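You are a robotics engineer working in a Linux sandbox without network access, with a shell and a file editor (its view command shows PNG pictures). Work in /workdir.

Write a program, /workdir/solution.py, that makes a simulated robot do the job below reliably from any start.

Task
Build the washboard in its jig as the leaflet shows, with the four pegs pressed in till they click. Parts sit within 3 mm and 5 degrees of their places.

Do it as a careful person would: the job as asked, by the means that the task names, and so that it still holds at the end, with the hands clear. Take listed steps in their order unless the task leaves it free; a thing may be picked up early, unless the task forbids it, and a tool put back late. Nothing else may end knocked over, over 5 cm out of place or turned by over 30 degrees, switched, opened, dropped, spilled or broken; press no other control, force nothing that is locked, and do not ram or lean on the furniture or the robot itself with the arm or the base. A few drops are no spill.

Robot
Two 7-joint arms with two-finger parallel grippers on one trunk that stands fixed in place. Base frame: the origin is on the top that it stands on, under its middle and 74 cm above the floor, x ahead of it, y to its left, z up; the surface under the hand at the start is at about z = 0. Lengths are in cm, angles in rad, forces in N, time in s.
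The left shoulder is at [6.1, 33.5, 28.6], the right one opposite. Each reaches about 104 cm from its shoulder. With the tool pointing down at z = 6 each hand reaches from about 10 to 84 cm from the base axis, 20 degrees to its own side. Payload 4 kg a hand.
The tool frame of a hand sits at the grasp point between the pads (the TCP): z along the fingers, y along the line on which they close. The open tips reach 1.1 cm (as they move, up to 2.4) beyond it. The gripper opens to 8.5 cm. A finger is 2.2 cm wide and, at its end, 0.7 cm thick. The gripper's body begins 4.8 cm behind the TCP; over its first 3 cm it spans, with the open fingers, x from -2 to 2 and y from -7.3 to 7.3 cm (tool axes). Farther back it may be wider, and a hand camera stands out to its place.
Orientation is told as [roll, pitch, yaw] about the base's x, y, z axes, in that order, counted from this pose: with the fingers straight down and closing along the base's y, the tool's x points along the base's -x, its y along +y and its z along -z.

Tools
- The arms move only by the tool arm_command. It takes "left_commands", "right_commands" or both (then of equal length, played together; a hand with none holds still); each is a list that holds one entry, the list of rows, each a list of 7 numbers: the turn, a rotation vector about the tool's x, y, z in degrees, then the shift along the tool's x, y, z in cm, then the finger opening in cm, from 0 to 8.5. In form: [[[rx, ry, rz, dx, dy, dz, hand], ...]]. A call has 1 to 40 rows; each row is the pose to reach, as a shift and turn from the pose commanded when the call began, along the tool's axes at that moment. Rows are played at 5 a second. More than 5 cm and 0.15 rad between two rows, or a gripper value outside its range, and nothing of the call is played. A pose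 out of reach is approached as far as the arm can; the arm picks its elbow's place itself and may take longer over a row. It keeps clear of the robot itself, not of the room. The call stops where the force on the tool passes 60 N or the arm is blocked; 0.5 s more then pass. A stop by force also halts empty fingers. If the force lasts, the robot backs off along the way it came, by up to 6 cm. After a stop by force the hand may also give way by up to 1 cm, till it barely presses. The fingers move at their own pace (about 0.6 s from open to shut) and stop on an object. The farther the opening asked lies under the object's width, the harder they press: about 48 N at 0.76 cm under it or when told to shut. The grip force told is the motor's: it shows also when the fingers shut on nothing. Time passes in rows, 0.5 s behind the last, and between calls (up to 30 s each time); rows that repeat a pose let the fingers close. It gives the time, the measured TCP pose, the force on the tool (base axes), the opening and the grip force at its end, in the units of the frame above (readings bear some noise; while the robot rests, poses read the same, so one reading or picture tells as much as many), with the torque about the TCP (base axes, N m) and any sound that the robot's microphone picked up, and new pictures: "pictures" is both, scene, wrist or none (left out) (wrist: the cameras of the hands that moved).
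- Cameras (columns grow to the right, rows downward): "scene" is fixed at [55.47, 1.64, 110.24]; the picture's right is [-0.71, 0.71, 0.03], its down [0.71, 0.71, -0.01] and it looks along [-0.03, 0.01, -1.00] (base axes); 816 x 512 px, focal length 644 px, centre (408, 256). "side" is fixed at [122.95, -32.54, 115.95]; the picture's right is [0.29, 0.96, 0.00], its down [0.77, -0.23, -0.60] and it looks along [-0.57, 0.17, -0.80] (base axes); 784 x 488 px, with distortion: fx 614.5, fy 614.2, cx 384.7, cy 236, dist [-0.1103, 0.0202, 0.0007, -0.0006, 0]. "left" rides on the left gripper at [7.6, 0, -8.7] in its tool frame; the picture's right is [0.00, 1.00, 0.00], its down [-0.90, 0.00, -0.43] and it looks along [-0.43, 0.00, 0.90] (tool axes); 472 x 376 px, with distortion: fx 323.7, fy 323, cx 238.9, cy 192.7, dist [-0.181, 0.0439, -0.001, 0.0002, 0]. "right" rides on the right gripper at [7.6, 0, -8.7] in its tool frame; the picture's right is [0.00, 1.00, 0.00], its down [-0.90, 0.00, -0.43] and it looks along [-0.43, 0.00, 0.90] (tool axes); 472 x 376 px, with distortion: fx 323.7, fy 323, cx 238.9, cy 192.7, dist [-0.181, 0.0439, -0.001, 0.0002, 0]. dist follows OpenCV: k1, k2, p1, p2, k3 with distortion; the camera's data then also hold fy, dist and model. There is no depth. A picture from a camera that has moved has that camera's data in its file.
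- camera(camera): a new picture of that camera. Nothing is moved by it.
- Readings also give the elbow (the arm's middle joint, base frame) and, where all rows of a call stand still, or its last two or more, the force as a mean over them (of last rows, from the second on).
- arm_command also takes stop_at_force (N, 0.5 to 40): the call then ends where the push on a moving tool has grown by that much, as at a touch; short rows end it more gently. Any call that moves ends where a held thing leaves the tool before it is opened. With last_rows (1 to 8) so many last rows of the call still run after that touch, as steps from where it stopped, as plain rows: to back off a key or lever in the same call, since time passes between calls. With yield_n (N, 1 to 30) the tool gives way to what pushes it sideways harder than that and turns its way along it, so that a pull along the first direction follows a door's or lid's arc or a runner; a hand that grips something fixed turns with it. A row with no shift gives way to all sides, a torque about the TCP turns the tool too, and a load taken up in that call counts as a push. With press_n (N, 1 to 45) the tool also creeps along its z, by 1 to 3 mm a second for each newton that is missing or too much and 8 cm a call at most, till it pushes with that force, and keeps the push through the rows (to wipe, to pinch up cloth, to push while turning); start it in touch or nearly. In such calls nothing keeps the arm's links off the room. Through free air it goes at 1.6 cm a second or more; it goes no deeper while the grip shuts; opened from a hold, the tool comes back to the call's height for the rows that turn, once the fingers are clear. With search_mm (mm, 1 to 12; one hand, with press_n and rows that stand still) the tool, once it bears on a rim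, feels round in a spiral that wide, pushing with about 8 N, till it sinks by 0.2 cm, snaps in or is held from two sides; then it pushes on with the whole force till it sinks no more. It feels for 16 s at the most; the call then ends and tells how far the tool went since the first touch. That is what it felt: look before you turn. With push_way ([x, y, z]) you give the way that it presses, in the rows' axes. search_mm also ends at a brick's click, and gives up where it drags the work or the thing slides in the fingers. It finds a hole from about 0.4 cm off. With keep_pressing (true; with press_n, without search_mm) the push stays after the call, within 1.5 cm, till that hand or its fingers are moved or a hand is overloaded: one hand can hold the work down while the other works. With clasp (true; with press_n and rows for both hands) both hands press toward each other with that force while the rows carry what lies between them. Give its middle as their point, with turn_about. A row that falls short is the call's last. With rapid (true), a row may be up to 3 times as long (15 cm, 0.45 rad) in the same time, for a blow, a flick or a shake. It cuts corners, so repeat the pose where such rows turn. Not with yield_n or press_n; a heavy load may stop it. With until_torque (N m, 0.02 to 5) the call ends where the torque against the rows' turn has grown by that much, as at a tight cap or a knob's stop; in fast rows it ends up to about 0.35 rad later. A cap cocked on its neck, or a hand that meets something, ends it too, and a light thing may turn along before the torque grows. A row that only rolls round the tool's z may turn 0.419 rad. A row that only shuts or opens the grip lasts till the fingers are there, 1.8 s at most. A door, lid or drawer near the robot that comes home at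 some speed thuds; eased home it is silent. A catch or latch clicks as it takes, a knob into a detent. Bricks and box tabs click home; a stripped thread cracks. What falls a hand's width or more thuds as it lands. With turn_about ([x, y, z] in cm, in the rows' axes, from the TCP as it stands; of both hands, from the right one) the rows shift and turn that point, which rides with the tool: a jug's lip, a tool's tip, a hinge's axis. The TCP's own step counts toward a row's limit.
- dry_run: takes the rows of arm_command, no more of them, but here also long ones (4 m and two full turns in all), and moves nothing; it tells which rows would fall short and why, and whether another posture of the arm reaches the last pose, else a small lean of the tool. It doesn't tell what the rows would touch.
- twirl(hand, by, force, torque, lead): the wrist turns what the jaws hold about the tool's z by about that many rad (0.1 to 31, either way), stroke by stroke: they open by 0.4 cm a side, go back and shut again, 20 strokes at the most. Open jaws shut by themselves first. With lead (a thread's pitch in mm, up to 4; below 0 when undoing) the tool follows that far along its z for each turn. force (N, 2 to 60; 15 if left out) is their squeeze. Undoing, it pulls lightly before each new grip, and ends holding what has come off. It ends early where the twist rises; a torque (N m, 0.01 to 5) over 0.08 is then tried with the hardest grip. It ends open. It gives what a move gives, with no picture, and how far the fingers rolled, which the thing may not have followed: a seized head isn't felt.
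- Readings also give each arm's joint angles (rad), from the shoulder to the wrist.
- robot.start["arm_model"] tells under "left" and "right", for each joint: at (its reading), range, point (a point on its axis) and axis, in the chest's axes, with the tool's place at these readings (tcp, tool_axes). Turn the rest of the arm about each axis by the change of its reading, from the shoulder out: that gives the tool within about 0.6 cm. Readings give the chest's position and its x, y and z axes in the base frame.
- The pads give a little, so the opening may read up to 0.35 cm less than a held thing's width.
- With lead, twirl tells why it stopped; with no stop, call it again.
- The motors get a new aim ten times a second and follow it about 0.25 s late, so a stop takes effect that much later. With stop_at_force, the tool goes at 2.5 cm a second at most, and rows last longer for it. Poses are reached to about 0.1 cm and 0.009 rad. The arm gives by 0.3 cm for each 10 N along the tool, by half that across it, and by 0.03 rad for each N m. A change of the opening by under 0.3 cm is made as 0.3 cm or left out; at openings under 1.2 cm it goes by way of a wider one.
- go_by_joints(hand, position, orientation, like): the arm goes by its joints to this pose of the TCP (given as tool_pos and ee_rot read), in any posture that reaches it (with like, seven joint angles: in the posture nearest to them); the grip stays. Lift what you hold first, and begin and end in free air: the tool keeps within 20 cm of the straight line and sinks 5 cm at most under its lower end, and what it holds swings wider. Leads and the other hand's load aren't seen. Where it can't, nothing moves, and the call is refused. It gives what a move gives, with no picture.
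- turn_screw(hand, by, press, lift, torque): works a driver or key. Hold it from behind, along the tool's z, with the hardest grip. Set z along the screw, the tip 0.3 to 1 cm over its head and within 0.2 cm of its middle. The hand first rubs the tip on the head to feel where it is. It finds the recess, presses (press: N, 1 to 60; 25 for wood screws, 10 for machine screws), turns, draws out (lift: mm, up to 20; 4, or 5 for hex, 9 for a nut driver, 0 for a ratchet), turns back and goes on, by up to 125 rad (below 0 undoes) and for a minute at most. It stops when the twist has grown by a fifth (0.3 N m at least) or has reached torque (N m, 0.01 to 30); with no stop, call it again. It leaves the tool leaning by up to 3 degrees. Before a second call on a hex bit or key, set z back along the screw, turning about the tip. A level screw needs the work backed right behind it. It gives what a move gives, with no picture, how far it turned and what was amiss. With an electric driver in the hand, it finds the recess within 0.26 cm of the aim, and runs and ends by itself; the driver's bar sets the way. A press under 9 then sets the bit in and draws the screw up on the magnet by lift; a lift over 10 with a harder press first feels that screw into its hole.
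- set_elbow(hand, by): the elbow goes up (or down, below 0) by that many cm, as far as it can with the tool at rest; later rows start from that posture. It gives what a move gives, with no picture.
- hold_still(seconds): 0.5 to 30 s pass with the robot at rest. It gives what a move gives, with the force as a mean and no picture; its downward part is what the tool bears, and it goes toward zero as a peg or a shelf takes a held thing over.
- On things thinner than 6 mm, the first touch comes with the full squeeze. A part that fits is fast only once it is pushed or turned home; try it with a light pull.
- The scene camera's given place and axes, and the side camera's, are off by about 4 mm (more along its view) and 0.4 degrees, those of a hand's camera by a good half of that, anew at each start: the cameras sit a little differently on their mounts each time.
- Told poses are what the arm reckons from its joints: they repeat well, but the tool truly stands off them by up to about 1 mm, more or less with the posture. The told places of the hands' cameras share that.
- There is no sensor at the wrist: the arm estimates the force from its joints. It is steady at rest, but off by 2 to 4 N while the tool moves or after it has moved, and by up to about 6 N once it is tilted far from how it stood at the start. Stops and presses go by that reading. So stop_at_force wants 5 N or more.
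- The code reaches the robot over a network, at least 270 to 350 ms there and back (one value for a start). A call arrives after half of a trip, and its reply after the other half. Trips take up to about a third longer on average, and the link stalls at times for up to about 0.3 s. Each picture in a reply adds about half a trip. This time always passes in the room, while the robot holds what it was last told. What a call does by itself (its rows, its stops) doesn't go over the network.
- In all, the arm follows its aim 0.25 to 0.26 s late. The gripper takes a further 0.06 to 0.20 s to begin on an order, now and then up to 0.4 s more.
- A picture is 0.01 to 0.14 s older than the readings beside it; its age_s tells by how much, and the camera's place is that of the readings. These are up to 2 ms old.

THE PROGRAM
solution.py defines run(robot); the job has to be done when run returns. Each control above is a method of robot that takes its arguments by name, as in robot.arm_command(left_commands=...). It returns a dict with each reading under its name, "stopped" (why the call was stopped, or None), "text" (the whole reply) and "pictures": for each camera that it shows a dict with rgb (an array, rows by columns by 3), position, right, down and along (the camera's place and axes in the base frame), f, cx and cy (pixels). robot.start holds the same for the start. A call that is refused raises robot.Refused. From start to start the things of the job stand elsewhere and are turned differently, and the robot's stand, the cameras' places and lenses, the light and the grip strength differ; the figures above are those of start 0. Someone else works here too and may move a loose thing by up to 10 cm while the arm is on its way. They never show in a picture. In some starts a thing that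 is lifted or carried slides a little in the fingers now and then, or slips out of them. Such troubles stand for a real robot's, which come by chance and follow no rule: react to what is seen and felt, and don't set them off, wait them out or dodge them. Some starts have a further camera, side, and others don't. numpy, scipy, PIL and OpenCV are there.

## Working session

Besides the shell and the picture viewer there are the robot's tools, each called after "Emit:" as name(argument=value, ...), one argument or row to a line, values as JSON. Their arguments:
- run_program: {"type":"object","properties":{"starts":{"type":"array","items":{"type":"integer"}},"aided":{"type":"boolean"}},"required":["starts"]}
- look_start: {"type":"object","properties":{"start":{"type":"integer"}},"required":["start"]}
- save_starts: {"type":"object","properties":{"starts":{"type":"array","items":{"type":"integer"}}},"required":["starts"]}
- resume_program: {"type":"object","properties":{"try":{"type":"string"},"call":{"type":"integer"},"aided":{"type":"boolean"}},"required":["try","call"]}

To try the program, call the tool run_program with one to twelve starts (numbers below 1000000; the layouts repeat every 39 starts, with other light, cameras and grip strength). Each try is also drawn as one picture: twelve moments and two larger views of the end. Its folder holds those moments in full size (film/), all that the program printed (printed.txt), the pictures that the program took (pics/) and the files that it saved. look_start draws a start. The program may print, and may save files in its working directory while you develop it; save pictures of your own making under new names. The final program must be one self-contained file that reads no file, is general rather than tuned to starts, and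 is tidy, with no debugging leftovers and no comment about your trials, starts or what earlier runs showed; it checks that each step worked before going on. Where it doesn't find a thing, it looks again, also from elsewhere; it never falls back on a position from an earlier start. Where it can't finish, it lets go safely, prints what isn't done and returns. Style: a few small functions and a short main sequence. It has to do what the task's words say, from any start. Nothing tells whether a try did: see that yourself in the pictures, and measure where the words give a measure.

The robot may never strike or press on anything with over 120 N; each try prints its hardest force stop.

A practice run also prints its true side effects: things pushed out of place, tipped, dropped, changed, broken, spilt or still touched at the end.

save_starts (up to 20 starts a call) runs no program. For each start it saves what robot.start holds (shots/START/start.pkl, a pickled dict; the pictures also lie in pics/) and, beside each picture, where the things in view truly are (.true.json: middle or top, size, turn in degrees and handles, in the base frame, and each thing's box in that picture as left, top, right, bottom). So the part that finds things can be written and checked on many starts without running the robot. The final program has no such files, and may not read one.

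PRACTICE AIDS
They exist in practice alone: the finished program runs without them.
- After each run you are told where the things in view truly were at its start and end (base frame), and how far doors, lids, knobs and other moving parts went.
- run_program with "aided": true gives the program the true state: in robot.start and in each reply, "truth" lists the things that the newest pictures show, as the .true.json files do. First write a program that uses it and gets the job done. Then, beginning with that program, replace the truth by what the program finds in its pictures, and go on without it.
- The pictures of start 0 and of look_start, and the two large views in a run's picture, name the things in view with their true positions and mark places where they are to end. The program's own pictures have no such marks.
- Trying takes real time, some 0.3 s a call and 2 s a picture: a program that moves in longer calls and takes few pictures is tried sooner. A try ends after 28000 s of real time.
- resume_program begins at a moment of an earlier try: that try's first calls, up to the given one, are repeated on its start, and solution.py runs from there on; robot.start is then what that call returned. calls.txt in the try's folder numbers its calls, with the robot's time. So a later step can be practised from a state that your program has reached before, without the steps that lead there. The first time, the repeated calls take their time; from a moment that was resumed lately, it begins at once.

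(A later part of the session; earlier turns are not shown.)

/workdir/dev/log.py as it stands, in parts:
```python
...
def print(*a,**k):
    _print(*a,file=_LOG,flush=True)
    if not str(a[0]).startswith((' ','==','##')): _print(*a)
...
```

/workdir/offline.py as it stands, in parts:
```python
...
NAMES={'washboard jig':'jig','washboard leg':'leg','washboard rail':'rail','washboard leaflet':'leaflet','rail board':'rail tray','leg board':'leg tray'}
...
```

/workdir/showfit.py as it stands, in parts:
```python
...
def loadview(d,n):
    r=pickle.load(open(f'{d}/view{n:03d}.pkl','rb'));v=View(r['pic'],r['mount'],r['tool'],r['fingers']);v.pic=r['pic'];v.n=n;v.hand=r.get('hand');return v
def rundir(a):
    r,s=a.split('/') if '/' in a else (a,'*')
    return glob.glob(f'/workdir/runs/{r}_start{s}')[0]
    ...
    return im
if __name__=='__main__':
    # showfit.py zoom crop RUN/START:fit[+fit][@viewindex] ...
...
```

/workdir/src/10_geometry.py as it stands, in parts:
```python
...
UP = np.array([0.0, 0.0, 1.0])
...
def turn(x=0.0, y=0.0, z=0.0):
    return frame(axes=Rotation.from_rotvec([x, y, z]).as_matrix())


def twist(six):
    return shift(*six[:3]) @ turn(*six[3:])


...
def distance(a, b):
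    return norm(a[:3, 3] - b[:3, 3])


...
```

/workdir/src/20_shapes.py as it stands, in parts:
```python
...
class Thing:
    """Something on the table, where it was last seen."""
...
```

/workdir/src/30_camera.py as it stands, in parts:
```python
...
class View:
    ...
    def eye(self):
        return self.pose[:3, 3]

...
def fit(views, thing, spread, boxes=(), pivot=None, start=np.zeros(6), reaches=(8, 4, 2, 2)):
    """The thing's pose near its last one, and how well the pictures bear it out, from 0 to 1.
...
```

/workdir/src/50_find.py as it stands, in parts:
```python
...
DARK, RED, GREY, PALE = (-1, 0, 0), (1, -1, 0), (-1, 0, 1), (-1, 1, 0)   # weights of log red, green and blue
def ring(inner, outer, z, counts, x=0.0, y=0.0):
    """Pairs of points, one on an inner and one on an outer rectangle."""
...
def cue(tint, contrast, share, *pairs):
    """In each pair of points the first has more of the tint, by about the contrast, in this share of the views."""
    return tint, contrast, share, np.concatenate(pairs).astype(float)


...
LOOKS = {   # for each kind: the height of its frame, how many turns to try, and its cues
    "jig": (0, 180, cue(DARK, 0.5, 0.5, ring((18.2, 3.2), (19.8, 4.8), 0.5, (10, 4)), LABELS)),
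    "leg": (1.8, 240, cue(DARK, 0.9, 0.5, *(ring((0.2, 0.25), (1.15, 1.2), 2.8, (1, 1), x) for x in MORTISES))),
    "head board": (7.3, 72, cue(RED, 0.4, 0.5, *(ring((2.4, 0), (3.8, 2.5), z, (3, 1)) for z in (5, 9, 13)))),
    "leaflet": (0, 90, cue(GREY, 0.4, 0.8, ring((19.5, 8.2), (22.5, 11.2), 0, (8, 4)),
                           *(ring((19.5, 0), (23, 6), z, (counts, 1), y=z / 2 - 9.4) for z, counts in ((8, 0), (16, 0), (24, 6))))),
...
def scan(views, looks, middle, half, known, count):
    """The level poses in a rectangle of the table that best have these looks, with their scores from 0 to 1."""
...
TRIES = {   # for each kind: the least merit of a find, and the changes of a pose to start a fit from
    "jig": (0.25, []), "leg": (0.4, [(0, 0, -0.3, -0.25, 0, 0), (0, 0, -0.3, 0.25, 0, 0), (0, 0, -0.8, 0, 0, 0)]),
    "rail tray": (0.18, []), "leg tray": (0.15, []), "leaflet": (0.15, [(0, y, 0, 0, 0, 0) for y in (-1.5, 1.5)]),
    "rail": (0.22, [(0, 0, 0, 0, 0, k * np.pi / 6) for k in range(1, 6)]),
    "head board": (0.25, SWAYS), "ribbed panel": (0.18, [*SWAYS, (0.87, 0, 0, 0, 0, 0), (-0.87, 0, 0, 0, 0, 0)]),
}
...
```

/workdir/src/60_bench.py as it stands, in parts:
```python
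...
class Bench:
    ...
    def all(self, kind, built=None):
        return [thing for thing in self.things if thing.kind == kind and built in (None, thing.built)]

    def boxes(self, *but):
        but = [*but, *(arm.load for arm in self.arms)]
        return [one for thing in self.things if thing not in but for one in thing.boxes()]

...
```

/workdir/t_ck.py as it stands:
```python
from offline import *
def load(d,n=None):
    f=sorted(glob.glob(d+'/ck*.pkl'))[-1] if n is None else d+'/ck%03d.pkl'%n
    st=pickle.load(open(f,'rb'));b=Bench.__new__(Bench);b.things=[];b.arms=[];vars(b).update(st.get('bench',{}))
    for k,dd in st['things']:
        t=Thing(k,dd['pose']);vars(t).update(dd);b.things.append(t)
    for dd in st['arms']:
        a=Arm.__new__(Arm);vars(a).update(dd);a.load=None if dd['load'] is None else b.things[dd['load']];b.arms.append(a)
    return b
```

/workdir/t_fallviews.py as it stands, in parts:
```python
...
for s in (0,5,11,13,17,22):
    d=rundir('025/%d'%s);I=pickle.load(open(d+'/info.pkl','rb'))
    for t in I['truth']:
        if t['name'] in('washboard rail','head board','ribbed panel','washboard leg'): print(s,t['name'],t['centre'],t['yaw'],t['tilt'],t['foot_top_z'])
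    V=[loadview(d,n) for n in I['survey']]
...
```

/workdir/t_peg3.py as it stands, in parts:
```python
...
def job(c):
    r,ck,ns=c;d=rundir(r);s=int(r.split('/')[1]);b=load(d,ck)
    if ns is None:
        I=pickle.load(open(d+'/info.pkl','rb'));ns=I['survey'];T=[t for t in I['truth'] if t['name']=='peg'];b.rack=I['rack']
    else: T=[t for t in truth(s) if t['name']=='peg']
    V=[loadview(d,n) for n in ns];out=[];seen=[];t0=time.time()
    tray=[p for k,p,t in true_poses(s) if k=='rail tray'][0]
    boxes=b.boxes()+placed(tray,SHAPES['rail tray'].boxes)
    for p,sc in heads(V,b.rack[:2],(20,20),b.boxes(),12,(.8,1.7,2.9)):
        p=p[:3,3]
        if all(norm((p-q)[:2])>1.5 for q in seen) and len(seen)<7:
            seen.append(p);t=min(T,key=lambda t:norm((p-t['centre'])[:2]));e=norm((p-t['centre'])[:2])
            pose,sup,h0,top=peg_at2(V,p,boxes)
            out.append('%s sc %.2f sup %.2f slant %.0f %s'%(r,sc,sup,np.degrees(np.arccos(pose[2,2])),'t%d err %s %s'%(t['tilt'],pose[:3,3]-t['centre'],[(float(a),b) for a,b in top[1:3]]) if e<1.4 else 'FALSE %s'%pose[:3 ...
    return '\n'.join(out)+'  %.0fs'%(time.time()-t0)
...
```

View /workdir/v/a.png

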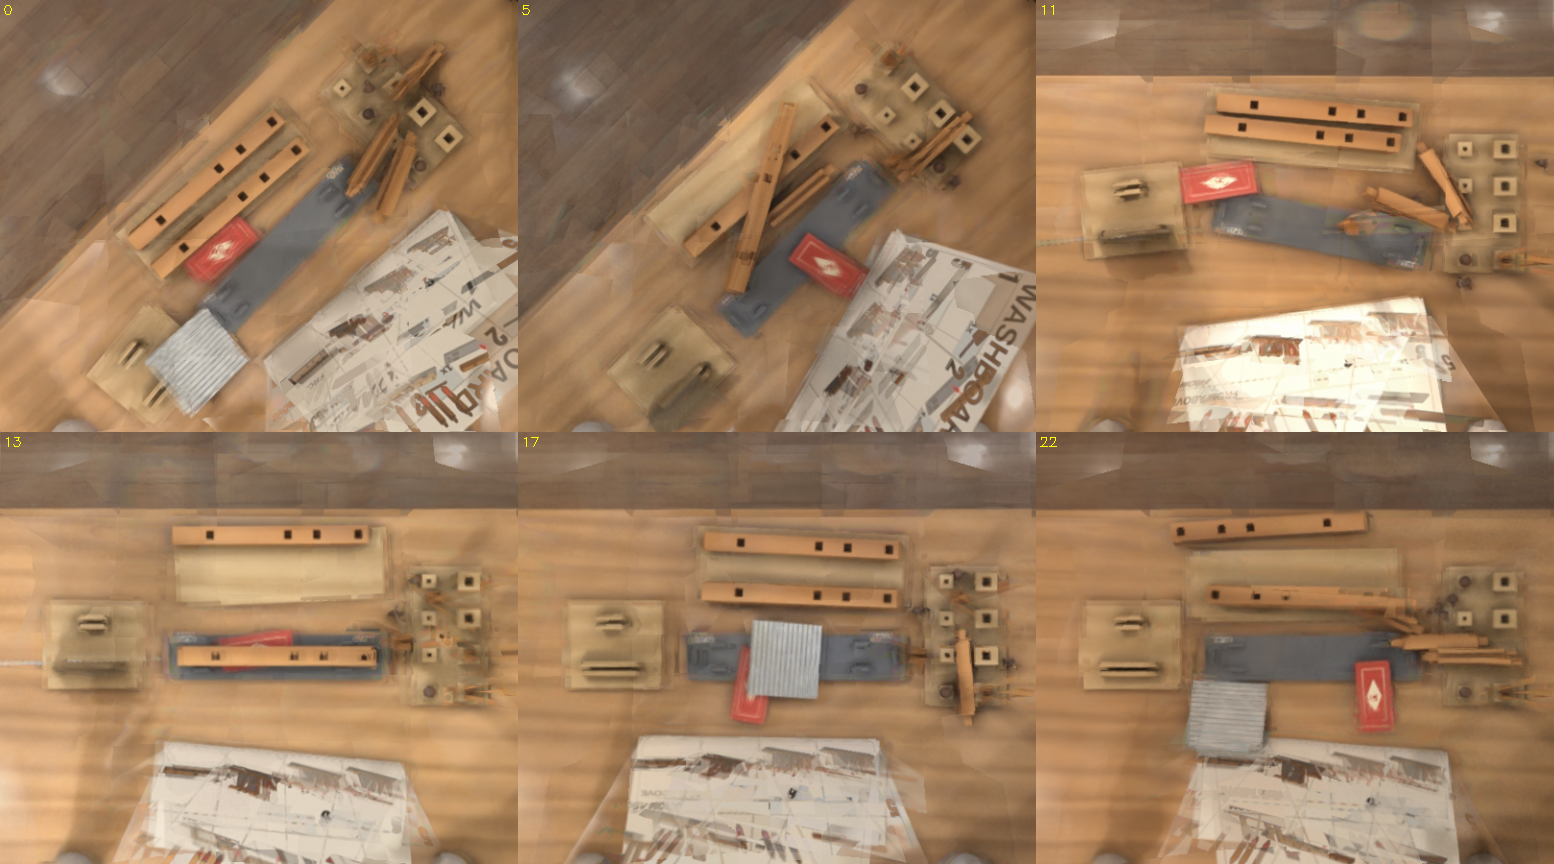

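```bash
cd /workdir; cp -r src src_old2; cat > t_fall.py <<'E'
from showfit import *
from t_ck import load
from multiprocessing import Pool
BRIGHT=(1,0,0)
def lifted(looks,by):
    h,turns,*cues=looks
    return (h+by,turns,*[(*c[:3],c[3]+by*UP) for c in cues])
LY={'rail':(turn(y=np.pi/2),(1.2,72,cue(BRIGHT,.2,.5,ring((7,.8),(7.2,1.7),2.4,(8,0)))),[(0,0,z,0,0,s) for z in (-1.5,1.5) for s in (0,np.pi/2)]+[(0,0,0,0,0,np.pi/2)]),
 'head board':(turn(x=np.pi/2),(.3,72,cue(RED,.4,.5,ring((2.3,5.8),(3.7,7.2),.6,(3,6)))),[]),
 'ribbed panel':(turn(x=np.pi/2),(.3,72,cue(GREY,.4,.5,ring((5.3,5.6),(6.9,7.3),.6,(5,5)))),[(0,0,0,0,np.pi/2,0)]),
 'leg':(np.eye(4),lifted(LOOKS['leg'],-.8),[])}
SP={'rail':(.5,.5,.5,.1,.1,.2),'leg':(.5,.5,.5,.2,.05,.05),'head board':(.5,.5,.5,.1,.1,.1),'ribbed panel':(.5,.5,.5,.1,.1,.1)}
def fallen(views,kind,middle,known,mask):
    c=[]
    lie,looks,starts=LY[kind]
    for by in (0,.9,2,3.2): c+=[(p,sc,lie,starts) for p,sc in scan(views,lifted(looks,by),middle,(25,25),mask,5)]
    c=sorted(c,key=lambda c:-c[1])[:10]
    if kind=='rail':
        u=[]
        for by in (-1,0): u+=[(p,sc,np.eye(4),TRIES['rail'][1]) for p,sc in scan(views,lifted(LOOKS['rail'],by),middle,(25,25),mask,4)]
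        c+=sorted(u,key=lambda c:-c[1])[:5]
    out=[]
    for p,sc,lie,starts in c:
        th=[Thing(kind,p@turn(y=t)@lie@twist(np.array(s,float))) for s in [np.zeros(6),*starts] for t in ((0,-.2,.2) if kind=='rail' and lie[2,2]<.5 else (0,))]
        pose,sup=max((fit(views,t,SP[kind],known) for t in th),key=lambda r:r[1])
        out.append((sc*sup,sc,sup,pose))
    res=[]
    for o in sorted(out,key=lambda o:-o[0]):
        if all(distance(o[3],r[3])>2.2 for r in res): res.append(o)
    return res
def job(s):
    d=rundir('025/%d'%s);b=load(d);I=pickle.load(open(d+'/info.pkl','rb'));V=[loadview(d,n) for n in I['survey']];out=[];ims=[]
    b.things=[t for t in b.things if t.kind in('jig','leaflet') or any(norm(t.pose[:3,3]-u['centre'])<.5 for u in I['truth'])]
    for kind in sys.argv[1:]:
        kind=kind.replace('_',' ')
        T=[t for t in I['truth'] if NAMES.get(t['name'],t['name'])==kind and not any(norm(u.pose[:3,3]-t['centre'])<.5 for u in b.things)]
        if not T: continue
        t0=time.time();res=fallen(V,kind,np.mean([t['centre'][:2] for t in T],0)+[5,-4],b.boxes(),b.boxes(*b.all('jig')))
        out.append('%d %s (%d) %.0fs'%(s,kind,len(T),time.time()-t0))
        for m,sc,sup,p in res[:len(T)+2]:
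            t=min(T,key=lambda t:norm(p[:3,3]-t['centre']));e=p[:3,3]-t['centre']
            out.append('   m%.2f sc%.2f sup%.2f tilt %.0f '%(m,sc,sup,np.degrees(np.arccos(abs(p[2,2]))))+('err %s t%d'%(e,t['tilt']) if norm(e)<3 else 'FALSE %s'%p[:3,3]))
    return '\n'.join(out)
if __name__=='__main__':
  with Pool(2) as P:
    for o in P.imap(job,(0,5,11,13,17,22)): print(o)
E
OMP_NUM_THREADS=1 python3 t_fall.py rail head_board ribbed_panel leg
```

```text
0 rail (3) 11s
   m0.76 sc1.00 sup0.76 tilt 89 err [0.13 0.03 0.11] t91
   m0.49 sc0.94 sup0.52 tilt 84 err [ 0.06 -0.07 -0.24] t96
   m0.20 sc0.65 sup0.31 tilt 1 FALSE [ 58.85 -20.68   9.07]
   m0.20 sc0.69 sup0.29 tilt 3 FALSE [ 46.31 -26.51   8.77]
   m0.18 sc0.61 sup0.30 tilt 1 FALSE [ 56.12 -15.48   8.3 ]
0 head board (1) 1s
   m0.52 sc0.67 sup0.78 tilt 90 err [0.08 0.1  0.16] t90
   m0.20 sc0.42 sup0.48 tilt 80 FALSE [46.05  6.05  1.74]
   m0.14 sc0.45 sup0.32 tilt 83 FALSE [41.7  11.57  1.53]
0 ribbed panel (1) 2s
   m0.60 sc0.82 sup0.74 tilt 76 err [ 0.17 -0.05 -0.03] t75
   m0.22 sc0.45 sup0.50 tilt 89 FALSE [36.41  3.48  0.88]
   m0.17 sc0.49 sup0.34 tilt 87 FALSE [35.68  4.74  2.65]
0 leg (1) 2s
   m0.96 sc1.00 sup0.96 tilt 1 err [ 0.14 -0.04  0.01] t0
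   m0.33 sc0.52 sup0.64 tilt 1 err [-1.5   1.83  0.01] t0
   m0.23 sc0.51 sup0.46 tilt 1 FALSE [69.15 -8.18  1.86]
5 rail (3) 11s
   m0.58 sc0.97 sup0.60 tilt 0 err [-0.   -0.08  0.08] t0
   m0.56 sc0.94 sup0.60 tilt 90 err [-0.12 -0.12 -0.  ] t90
   m0.55 sc0.99 sup0.55 tilt 90 err [-0.07  0.01  0.02] t90
   m0.26 sc0.83 sup0.31 tilt 79 err [-0.03 -0.14  2.53] t90
   m0.20 sc0.68 sup0.29 tilt 2 FALSE [ 55.1  -17.84   8.37]
5 head board (1) 1s
   m0.66 sc0.83 sup0.79 tilt 82 err [-0.01 -0.13  0.12] t98
   m0.23 sc0.44 sup0.53 tilt 88 FALSE [43.5  -8.09  2.05]
   m0.14 sc0.46 sup0.31 tilt 87 FALSE [42.7  -2.94  2.22]
5 ribbed panel (1) 2s
   m0.15 sc0.52 sup0.29 tilt 87 FALSE [33.49 -0.88  1.62]
   m0.15 sc0.46 sup0.33 tilt 86 FALSE [ 43.79 -11.     1.18]
   m0.10 sc0.47 sup0.20 tilt 89 FALSE [34.14  5.44  0.7 ]
5 leg (1) 2s
   m0.14 sc0.45 sup0.31 tilt 3 FALSE [ 59.69 -12.62   1.22]
   m0.11 sc0.45 sup0.25 tilt 8 FALSE [ 55.77 -18.58   1.64]
   m0.11 sc0.50 sup0.21 tilt 28 FALSE [ 68.3  -26.17   1.71]
11 rail (3) 11s
   m0.80 sc0.89 sup0.90 tilt 0 err [ 0.14 -0.11 -0.  ] t0
   m0.67 sc1.00 sup0.67 tilt 80 err [ 0.08 -0.03 -0.03] t80
   m0.49 sc1.00 sup0.49 tilt 90 err [ 0.49 -0.17  0.06] t90
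   m0.35 sc1.00 sup0.35 tilt 77 FALSE [62.63  1.63  3.1 ]
   m0.12 sc0.52 sup0.23 tilt 5 FALSE [ 53.69 -16.41   8.66]
11 head board (1) 1s
   m0.76 sc0.97 sup0.77 tilt 89 err [ 0.31 -0.04  0.28] t90
   m0.31 sc0.51 sup0.61 tilt 90 FALSE [49.2  17.22  0.64]
   m0.31 sc0.79 sup0.39 tilt 87 err [-0.32 -0.82  2.3 ] t90
11 ribbed panel (1) 2s
   m0.22 sc0.50 sup0.44 tilt 77 FALSE [50.45  7.93  2.75]
   m0.15 sc0.48 sup0.32 tilt 90 FALSE [49.91  7.72  0.54]
   m0.08 sc0.40 sup0.21 tilt 90 FALSE [46.93  5.52  3.29]
11 leg (1) 2s
   m0.97 sc0.99 sup0.98 tilt 0 err [ 0.21 -0.04  0.01] t0
   m0.27 sc0.53 sup0.51 tilt 0 FALSE [ 60.05 -19.36   1.82]
   m0.25 sc0.54 sup0.46 tilt 0 FALSE [ 60.79 -12.19   1.79]
13 rail (2) 11s
   m0.71 sc0.90 sup0.78 tilt 0 err [ 0.08 -0.11 -0.02] t0
   m0.65 sc0.84 sup0.77 tilt 0 err [ 0.1  -0.02 -0.01] t0
   m0.30 sc0.99 sup0.30 tilt 85 FALSE [ 45.6  -14.35   4.38]
   m0.29 sc0.98 sup0.30 tilt 75 FALSE [ 45.62 -11.94   4.  ]
13 head board (1) 1s
   m0.30 sc0.68 sup0.44 tilt 90 err [ 0.01 -0.03  0.53] t90
   m0.21 sc0.62 sup0.34 tilt 88 err [-0.26  2.1  -0.82] t90
   m0.10 sc0.47 sup0.21 tilt 88 FALSE [46.03  7.33  1.56]
13 ribbed panel (1) 2s
   m0.24 sc0.47 sup0.52 tilt 79 FALSE [48.19  9.71  1.6 ]
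   m0.14 sc0.34 sup0.42 tilt 88 FALSE [48.36 14.07  0.8 ]
   m0.11 sc0.45 sup0.26 tilt 86 FALSE [43.66  9.83  0.43]
13 leg (1) 2s
   m0.96 sc0.98 sup0.98 tilt 0 err [ 0.03 -0.08 -0.03] t0
   m0.32 sc0.55 sup0.58 tilt 1 FALSE [ 46.21 -26.19   2.72]
   m0.31 sc0.55 sup0.56 tilt 0 err [ 0.04  2.43 -0.02] t0
17 rail (3) 10s
   m0.79 sc0.95 sup0.83 tilt 0 err [-0.04 -0.04  0.  ] t0
   m0.68 sc0.86 sup0.79 tilt 0 err [-0.08  0.03 -0.04] t0
   m0.66 sc1.00 sup0.66 tilt 90 err [-0.02 -0.07 -0.1 ] t90
   m0.25 sc0.87 sup0.28 tilt 70 FALSE [ 51.36 -12.41  -0.69]
   m0.15 sc0.52 sup0.29 tilt 2 FALSE [ 58.65 -25.59   8.46]
17 head board (1) 1s
   m0.42 sc0.66 sup0.63 tilt 90 err [-0.01 -0.07  0.12] t90
   m0.32 sc0.53 sup0.61 tilt 88 err [-2.93  0.41  0.13] t90
   m0.24 sc0.56 sup0.44 tilt 87 FALSE [36.33  1.38  1.29]
17 ribbed panel (1) 2s
   m0.60 sc0.77 sup0.78 tilt 89 err [-0.01 -0.02  0.07] t90
   m0.32 sc0.59 sup0.54 tilt 89 FALSE [ 48.06 -15.52   0.65]
   m0.22 sc0.49 sup0.44 tilt 78 FALSE [49.39  9.72  1.35]
17 leg (1) 1s
   m0.97 sc0.99 sup0.97 tilt 0 err [-0.05 -0.04 -0.05] t0
   m0.29 sc0.53 sup0.55 tilt 0 err [ 0.05  2.45 -0.06] t0
   m0.26 sc0.54 sup0.48 tilt 0 FALSE [ 56.04 -22.03   1.75]
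22 rail (3) 10s
   m0.71 sc0.98 sup0.73 tilt 83 err [-0.02 -0.03  0.02] t83
   m0.58 sc0.94 sup0.61 tilt 89 err [-0.03 -0.03  0.03] t89
   m0.20 sc0.62 sup0.32 tilt 8 FALSE [ 50.37 -23.37   9.77]
   m0.19 sc0.61 sup0.31 tilt 1 FALSE [ 50.03 -20.19   8.4 ]
   m0.19 sc0.95 sup0.20 tilt 88 FALSE [68.99 -5.48  1.02]
22 head board (1) 1s
   m0.70 sc0.95 sup0.73 tilt 79 err [ 0.01 -0.01  0.15] t100
   m0.23 sc0.46 sup0.50 tilt 77 FALSE [ 44.77 -13.32   2.91]
   m0.15 sc0.45 sup0.32 tilt 87 FALSE [42.12 -9.98  2.07]
22 ribbed panel (1) 2s
   m0.31 sc0.49 sup0.63 tilt 84 err [0.34 0.02 0.67] t90
   m0.29 sc0.55 sup0.53 tilt 80 FALSE [43.17 11.16  1.45]
   m0.13 sc0.50 sup0.27 tilt 88 FALSE [ 44.57 -14.21   2.74]
22 leg (2) 1s
   m0.90 sc0.99 sup0.91 tilt 0 err [-0.06  0.03 -0.04] t0
   m0.77 sc0.82 sup0.94 tilt 6 err [-0.02 -0.04 -0.03] t6
   m0.31 sc0.55 sup0.56 tilt 0 err [ 0.09 -2.46 -0.03] t0
   m0.11 sc0.52 sup0.22 tilt 4 FALSE [51.28 15.73  2.32]
```

```bash
cd /workdir; for d in runs/022_start* runs/025_start*; do grep -h "INHAND" $d/log.txt | awk -v d=${d##*/} '{for(i=1;i<=NF;i++) if($i=="sup" && $(i+1)<0.5) print d, $0}' | sed 's/-> \[[^]]*\]//; s/  */ /g' | cut -c1-150 | head -6; done; grep -h -i "snap" runs/024_start6/log.txt | cut -c1-400 | head -5
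```

```text
022_start0 fit#56 rail INHAND views [81] sup 0.49 delta [-0.01 -0.00 0.01 | -0.0 -0.1 -0.0]
022_start11 fit#64 rail INHAND views [90] sup 0.49 delta [0.05 -0.00 -0.05 | -0.0 -0.2 0.0]
022_start11 fit#65 rail INHAND views [91] sup 0.37 delta [0.02 -0.00 -0.02 | -0.0 -0.1 0.0]
022_start12 fit#27 rail INHAND views [45] sup 0.37 delta [-0.01 0.01 0.01 | -0.0 0.0 0.0]
022_start12 fit#56 rail INHAND views [83] sup 0.44 delta [-0.00 0.00 0.00 | -0.1 -0.0 0.0]
022_start12 fit#65 rail INHAND views [95] sup 0.30 delta [0.03 -0.01 -0.05 | -0.1 -0.0 0.0]
022_start12 fit#99 ribbed panel INHAND views [143] sup 0.49 delta [-0.11 -0.01 -0.00 | -0.1 0.0 -0.0]
022_start12 fit#104 ribbed panel INHAND views [150] sup 0.47 delta [-0.01 0.00 0.01 | -0.0 -0.0 0.0]
022_start12 fit#105 ribbed panel INHAND views [151] sup 0.47 delta [-0.01 -0.00 -0.01 | -0.0 0.3 0.0]
022_start17 fit#60 head board INHAND views [88] sup 0.00 delta [0.00 0.00 0.00 | 0.0 0.0 -0.0]
022_start22 fit#4 leg INHAND views [15] sup 0.48 delta [-0.04 -0.00 -0.01 | -0.1 -0.1 -0.0]
022_start22 fit#18 leg INHAND views [30] sup 0.39 delta [-0.00 -0.00 0.01 | -0.0 0.0 0.0]
022_start22 fit#32 leg INHAND views [45] sup 0.32 delta [-0.00 -0.00 0.03 | -0.0 -0.1 0.0]
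022_start22 fit#46 leg INHAND views [60] sup 0.40 delta [-0.01 -0.00 0.02 | -0.0 -0.1 -0.0]
022_start5 fit#4 leg INHAND views [15] sup 0.41 delta [-0.08 0.01 0.12 | -0.0 0.0 -0.0]
022_start5 fit#39 rail INHAND views [60] sup 0.42 delta [0.06 -0.00 -0.04 | -0.1 -0.1 -0.0]
022_start5 fit#48 rail INHAND views [72] sup 0.44 delta [-0.01 -0.00 0.01 | -0.0 0.0 -0.0]
022_start5 fit#60 head board INHAND views [88] sup 0.00 delta [-0.00 0.00 -0.00 | -0.0 0.0 0.0]
025_start5 fit#17 leg INHAND views [27] sup 0.33 delta [0.02 -0.02 -0.00 | 0.0 -0.0 -0.2]
  t905 r n15 [47.03 -17.09 21.46 | lean -0.1 -0.3 yaw 179.8] err[0.05 -0.04 0.30|-0.1 0.2 0.0] F[-1.0, -3.1, 16.4] T[0.41, 0.07, 0.16] gap 0.00/38 q3=-0.6 q7=-0.6 {'press_n': 15} heard: snap
   TEXT 21.46] | right_ee_rot: [0.002, 0.005, 3.138] | right_contact_force: [-1.0, -3.1, 16.4] | right_mean force: [-0.8, -2.35, 13.94] | right_ft_torque: [0.41, 0.07, 0.16] | right_finger_gap: 0.0 | right_grasp_force: 38.0 | right_joint angles: [-0.04, 0.469, -0.6, 1.655, 0.295, 1.105, -0.648] | right_elbow: [24.71, -34.4, 66.31] | right joints allow a turn about the tool's z of: [3.84, -4.538] |
  t1050 r n15 [46.48 -9.67 21.46 | lean 0.2 -1.1 yaw -75.1] err[0.11 0.33 0.62|-1.3 -0.1 0.2] F[-3.2, -6.2, 44.7] T[0.01, -0.12, 0.06] gap 0.00/38 q3=-1.1 q7=0.7 {'press_n': 45} heard: snap
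   TEXT .46] | right_ee_rot: [0.019, -0.002, -1.311] | right_contact_force: [-3.2, -6.2, 44.7] | right_mean force: [-2.74, -5.39, 37.15] | right_ft_torque: [0.01, -0.12, 0.06] | right_finger_gap: 0.0 | right_grasp_force: 38.3 | right_joint angles: [-0.11, 0.7, -1.1, 1.567, 0.658, 1.265, 0.738] | right_elbow: [32.41, -36.81, 61.1] | right joints allow a turn about the tool's z of: [5.411, -2.793] |
```

```bash
cd /workdir; grep -h -i "snap" runs/024_start6/log.txt | grep -o "heard.*" | cut -c1-200; cat dev/probe3.py | grep -n -i heard;  grep -h "HEARD\|KEYS" runs/02[34]_start6/log.txt | head -5 | cut -c1-300; python3 showfit.py 1.1 0 022/12:65 022/12:27 022/22:32 025/5:17 022/17:60 022/11:65
```

```text
heard: snap
heard: snap ['stopped', 'text', 'time', 'chest position', 'chest axes', 'heard', 'pictures']
heard: snap
heard: snap ['stopped', 'text', 'time', 'chest position', 'chest axes', 'heard', 'pictures']
```

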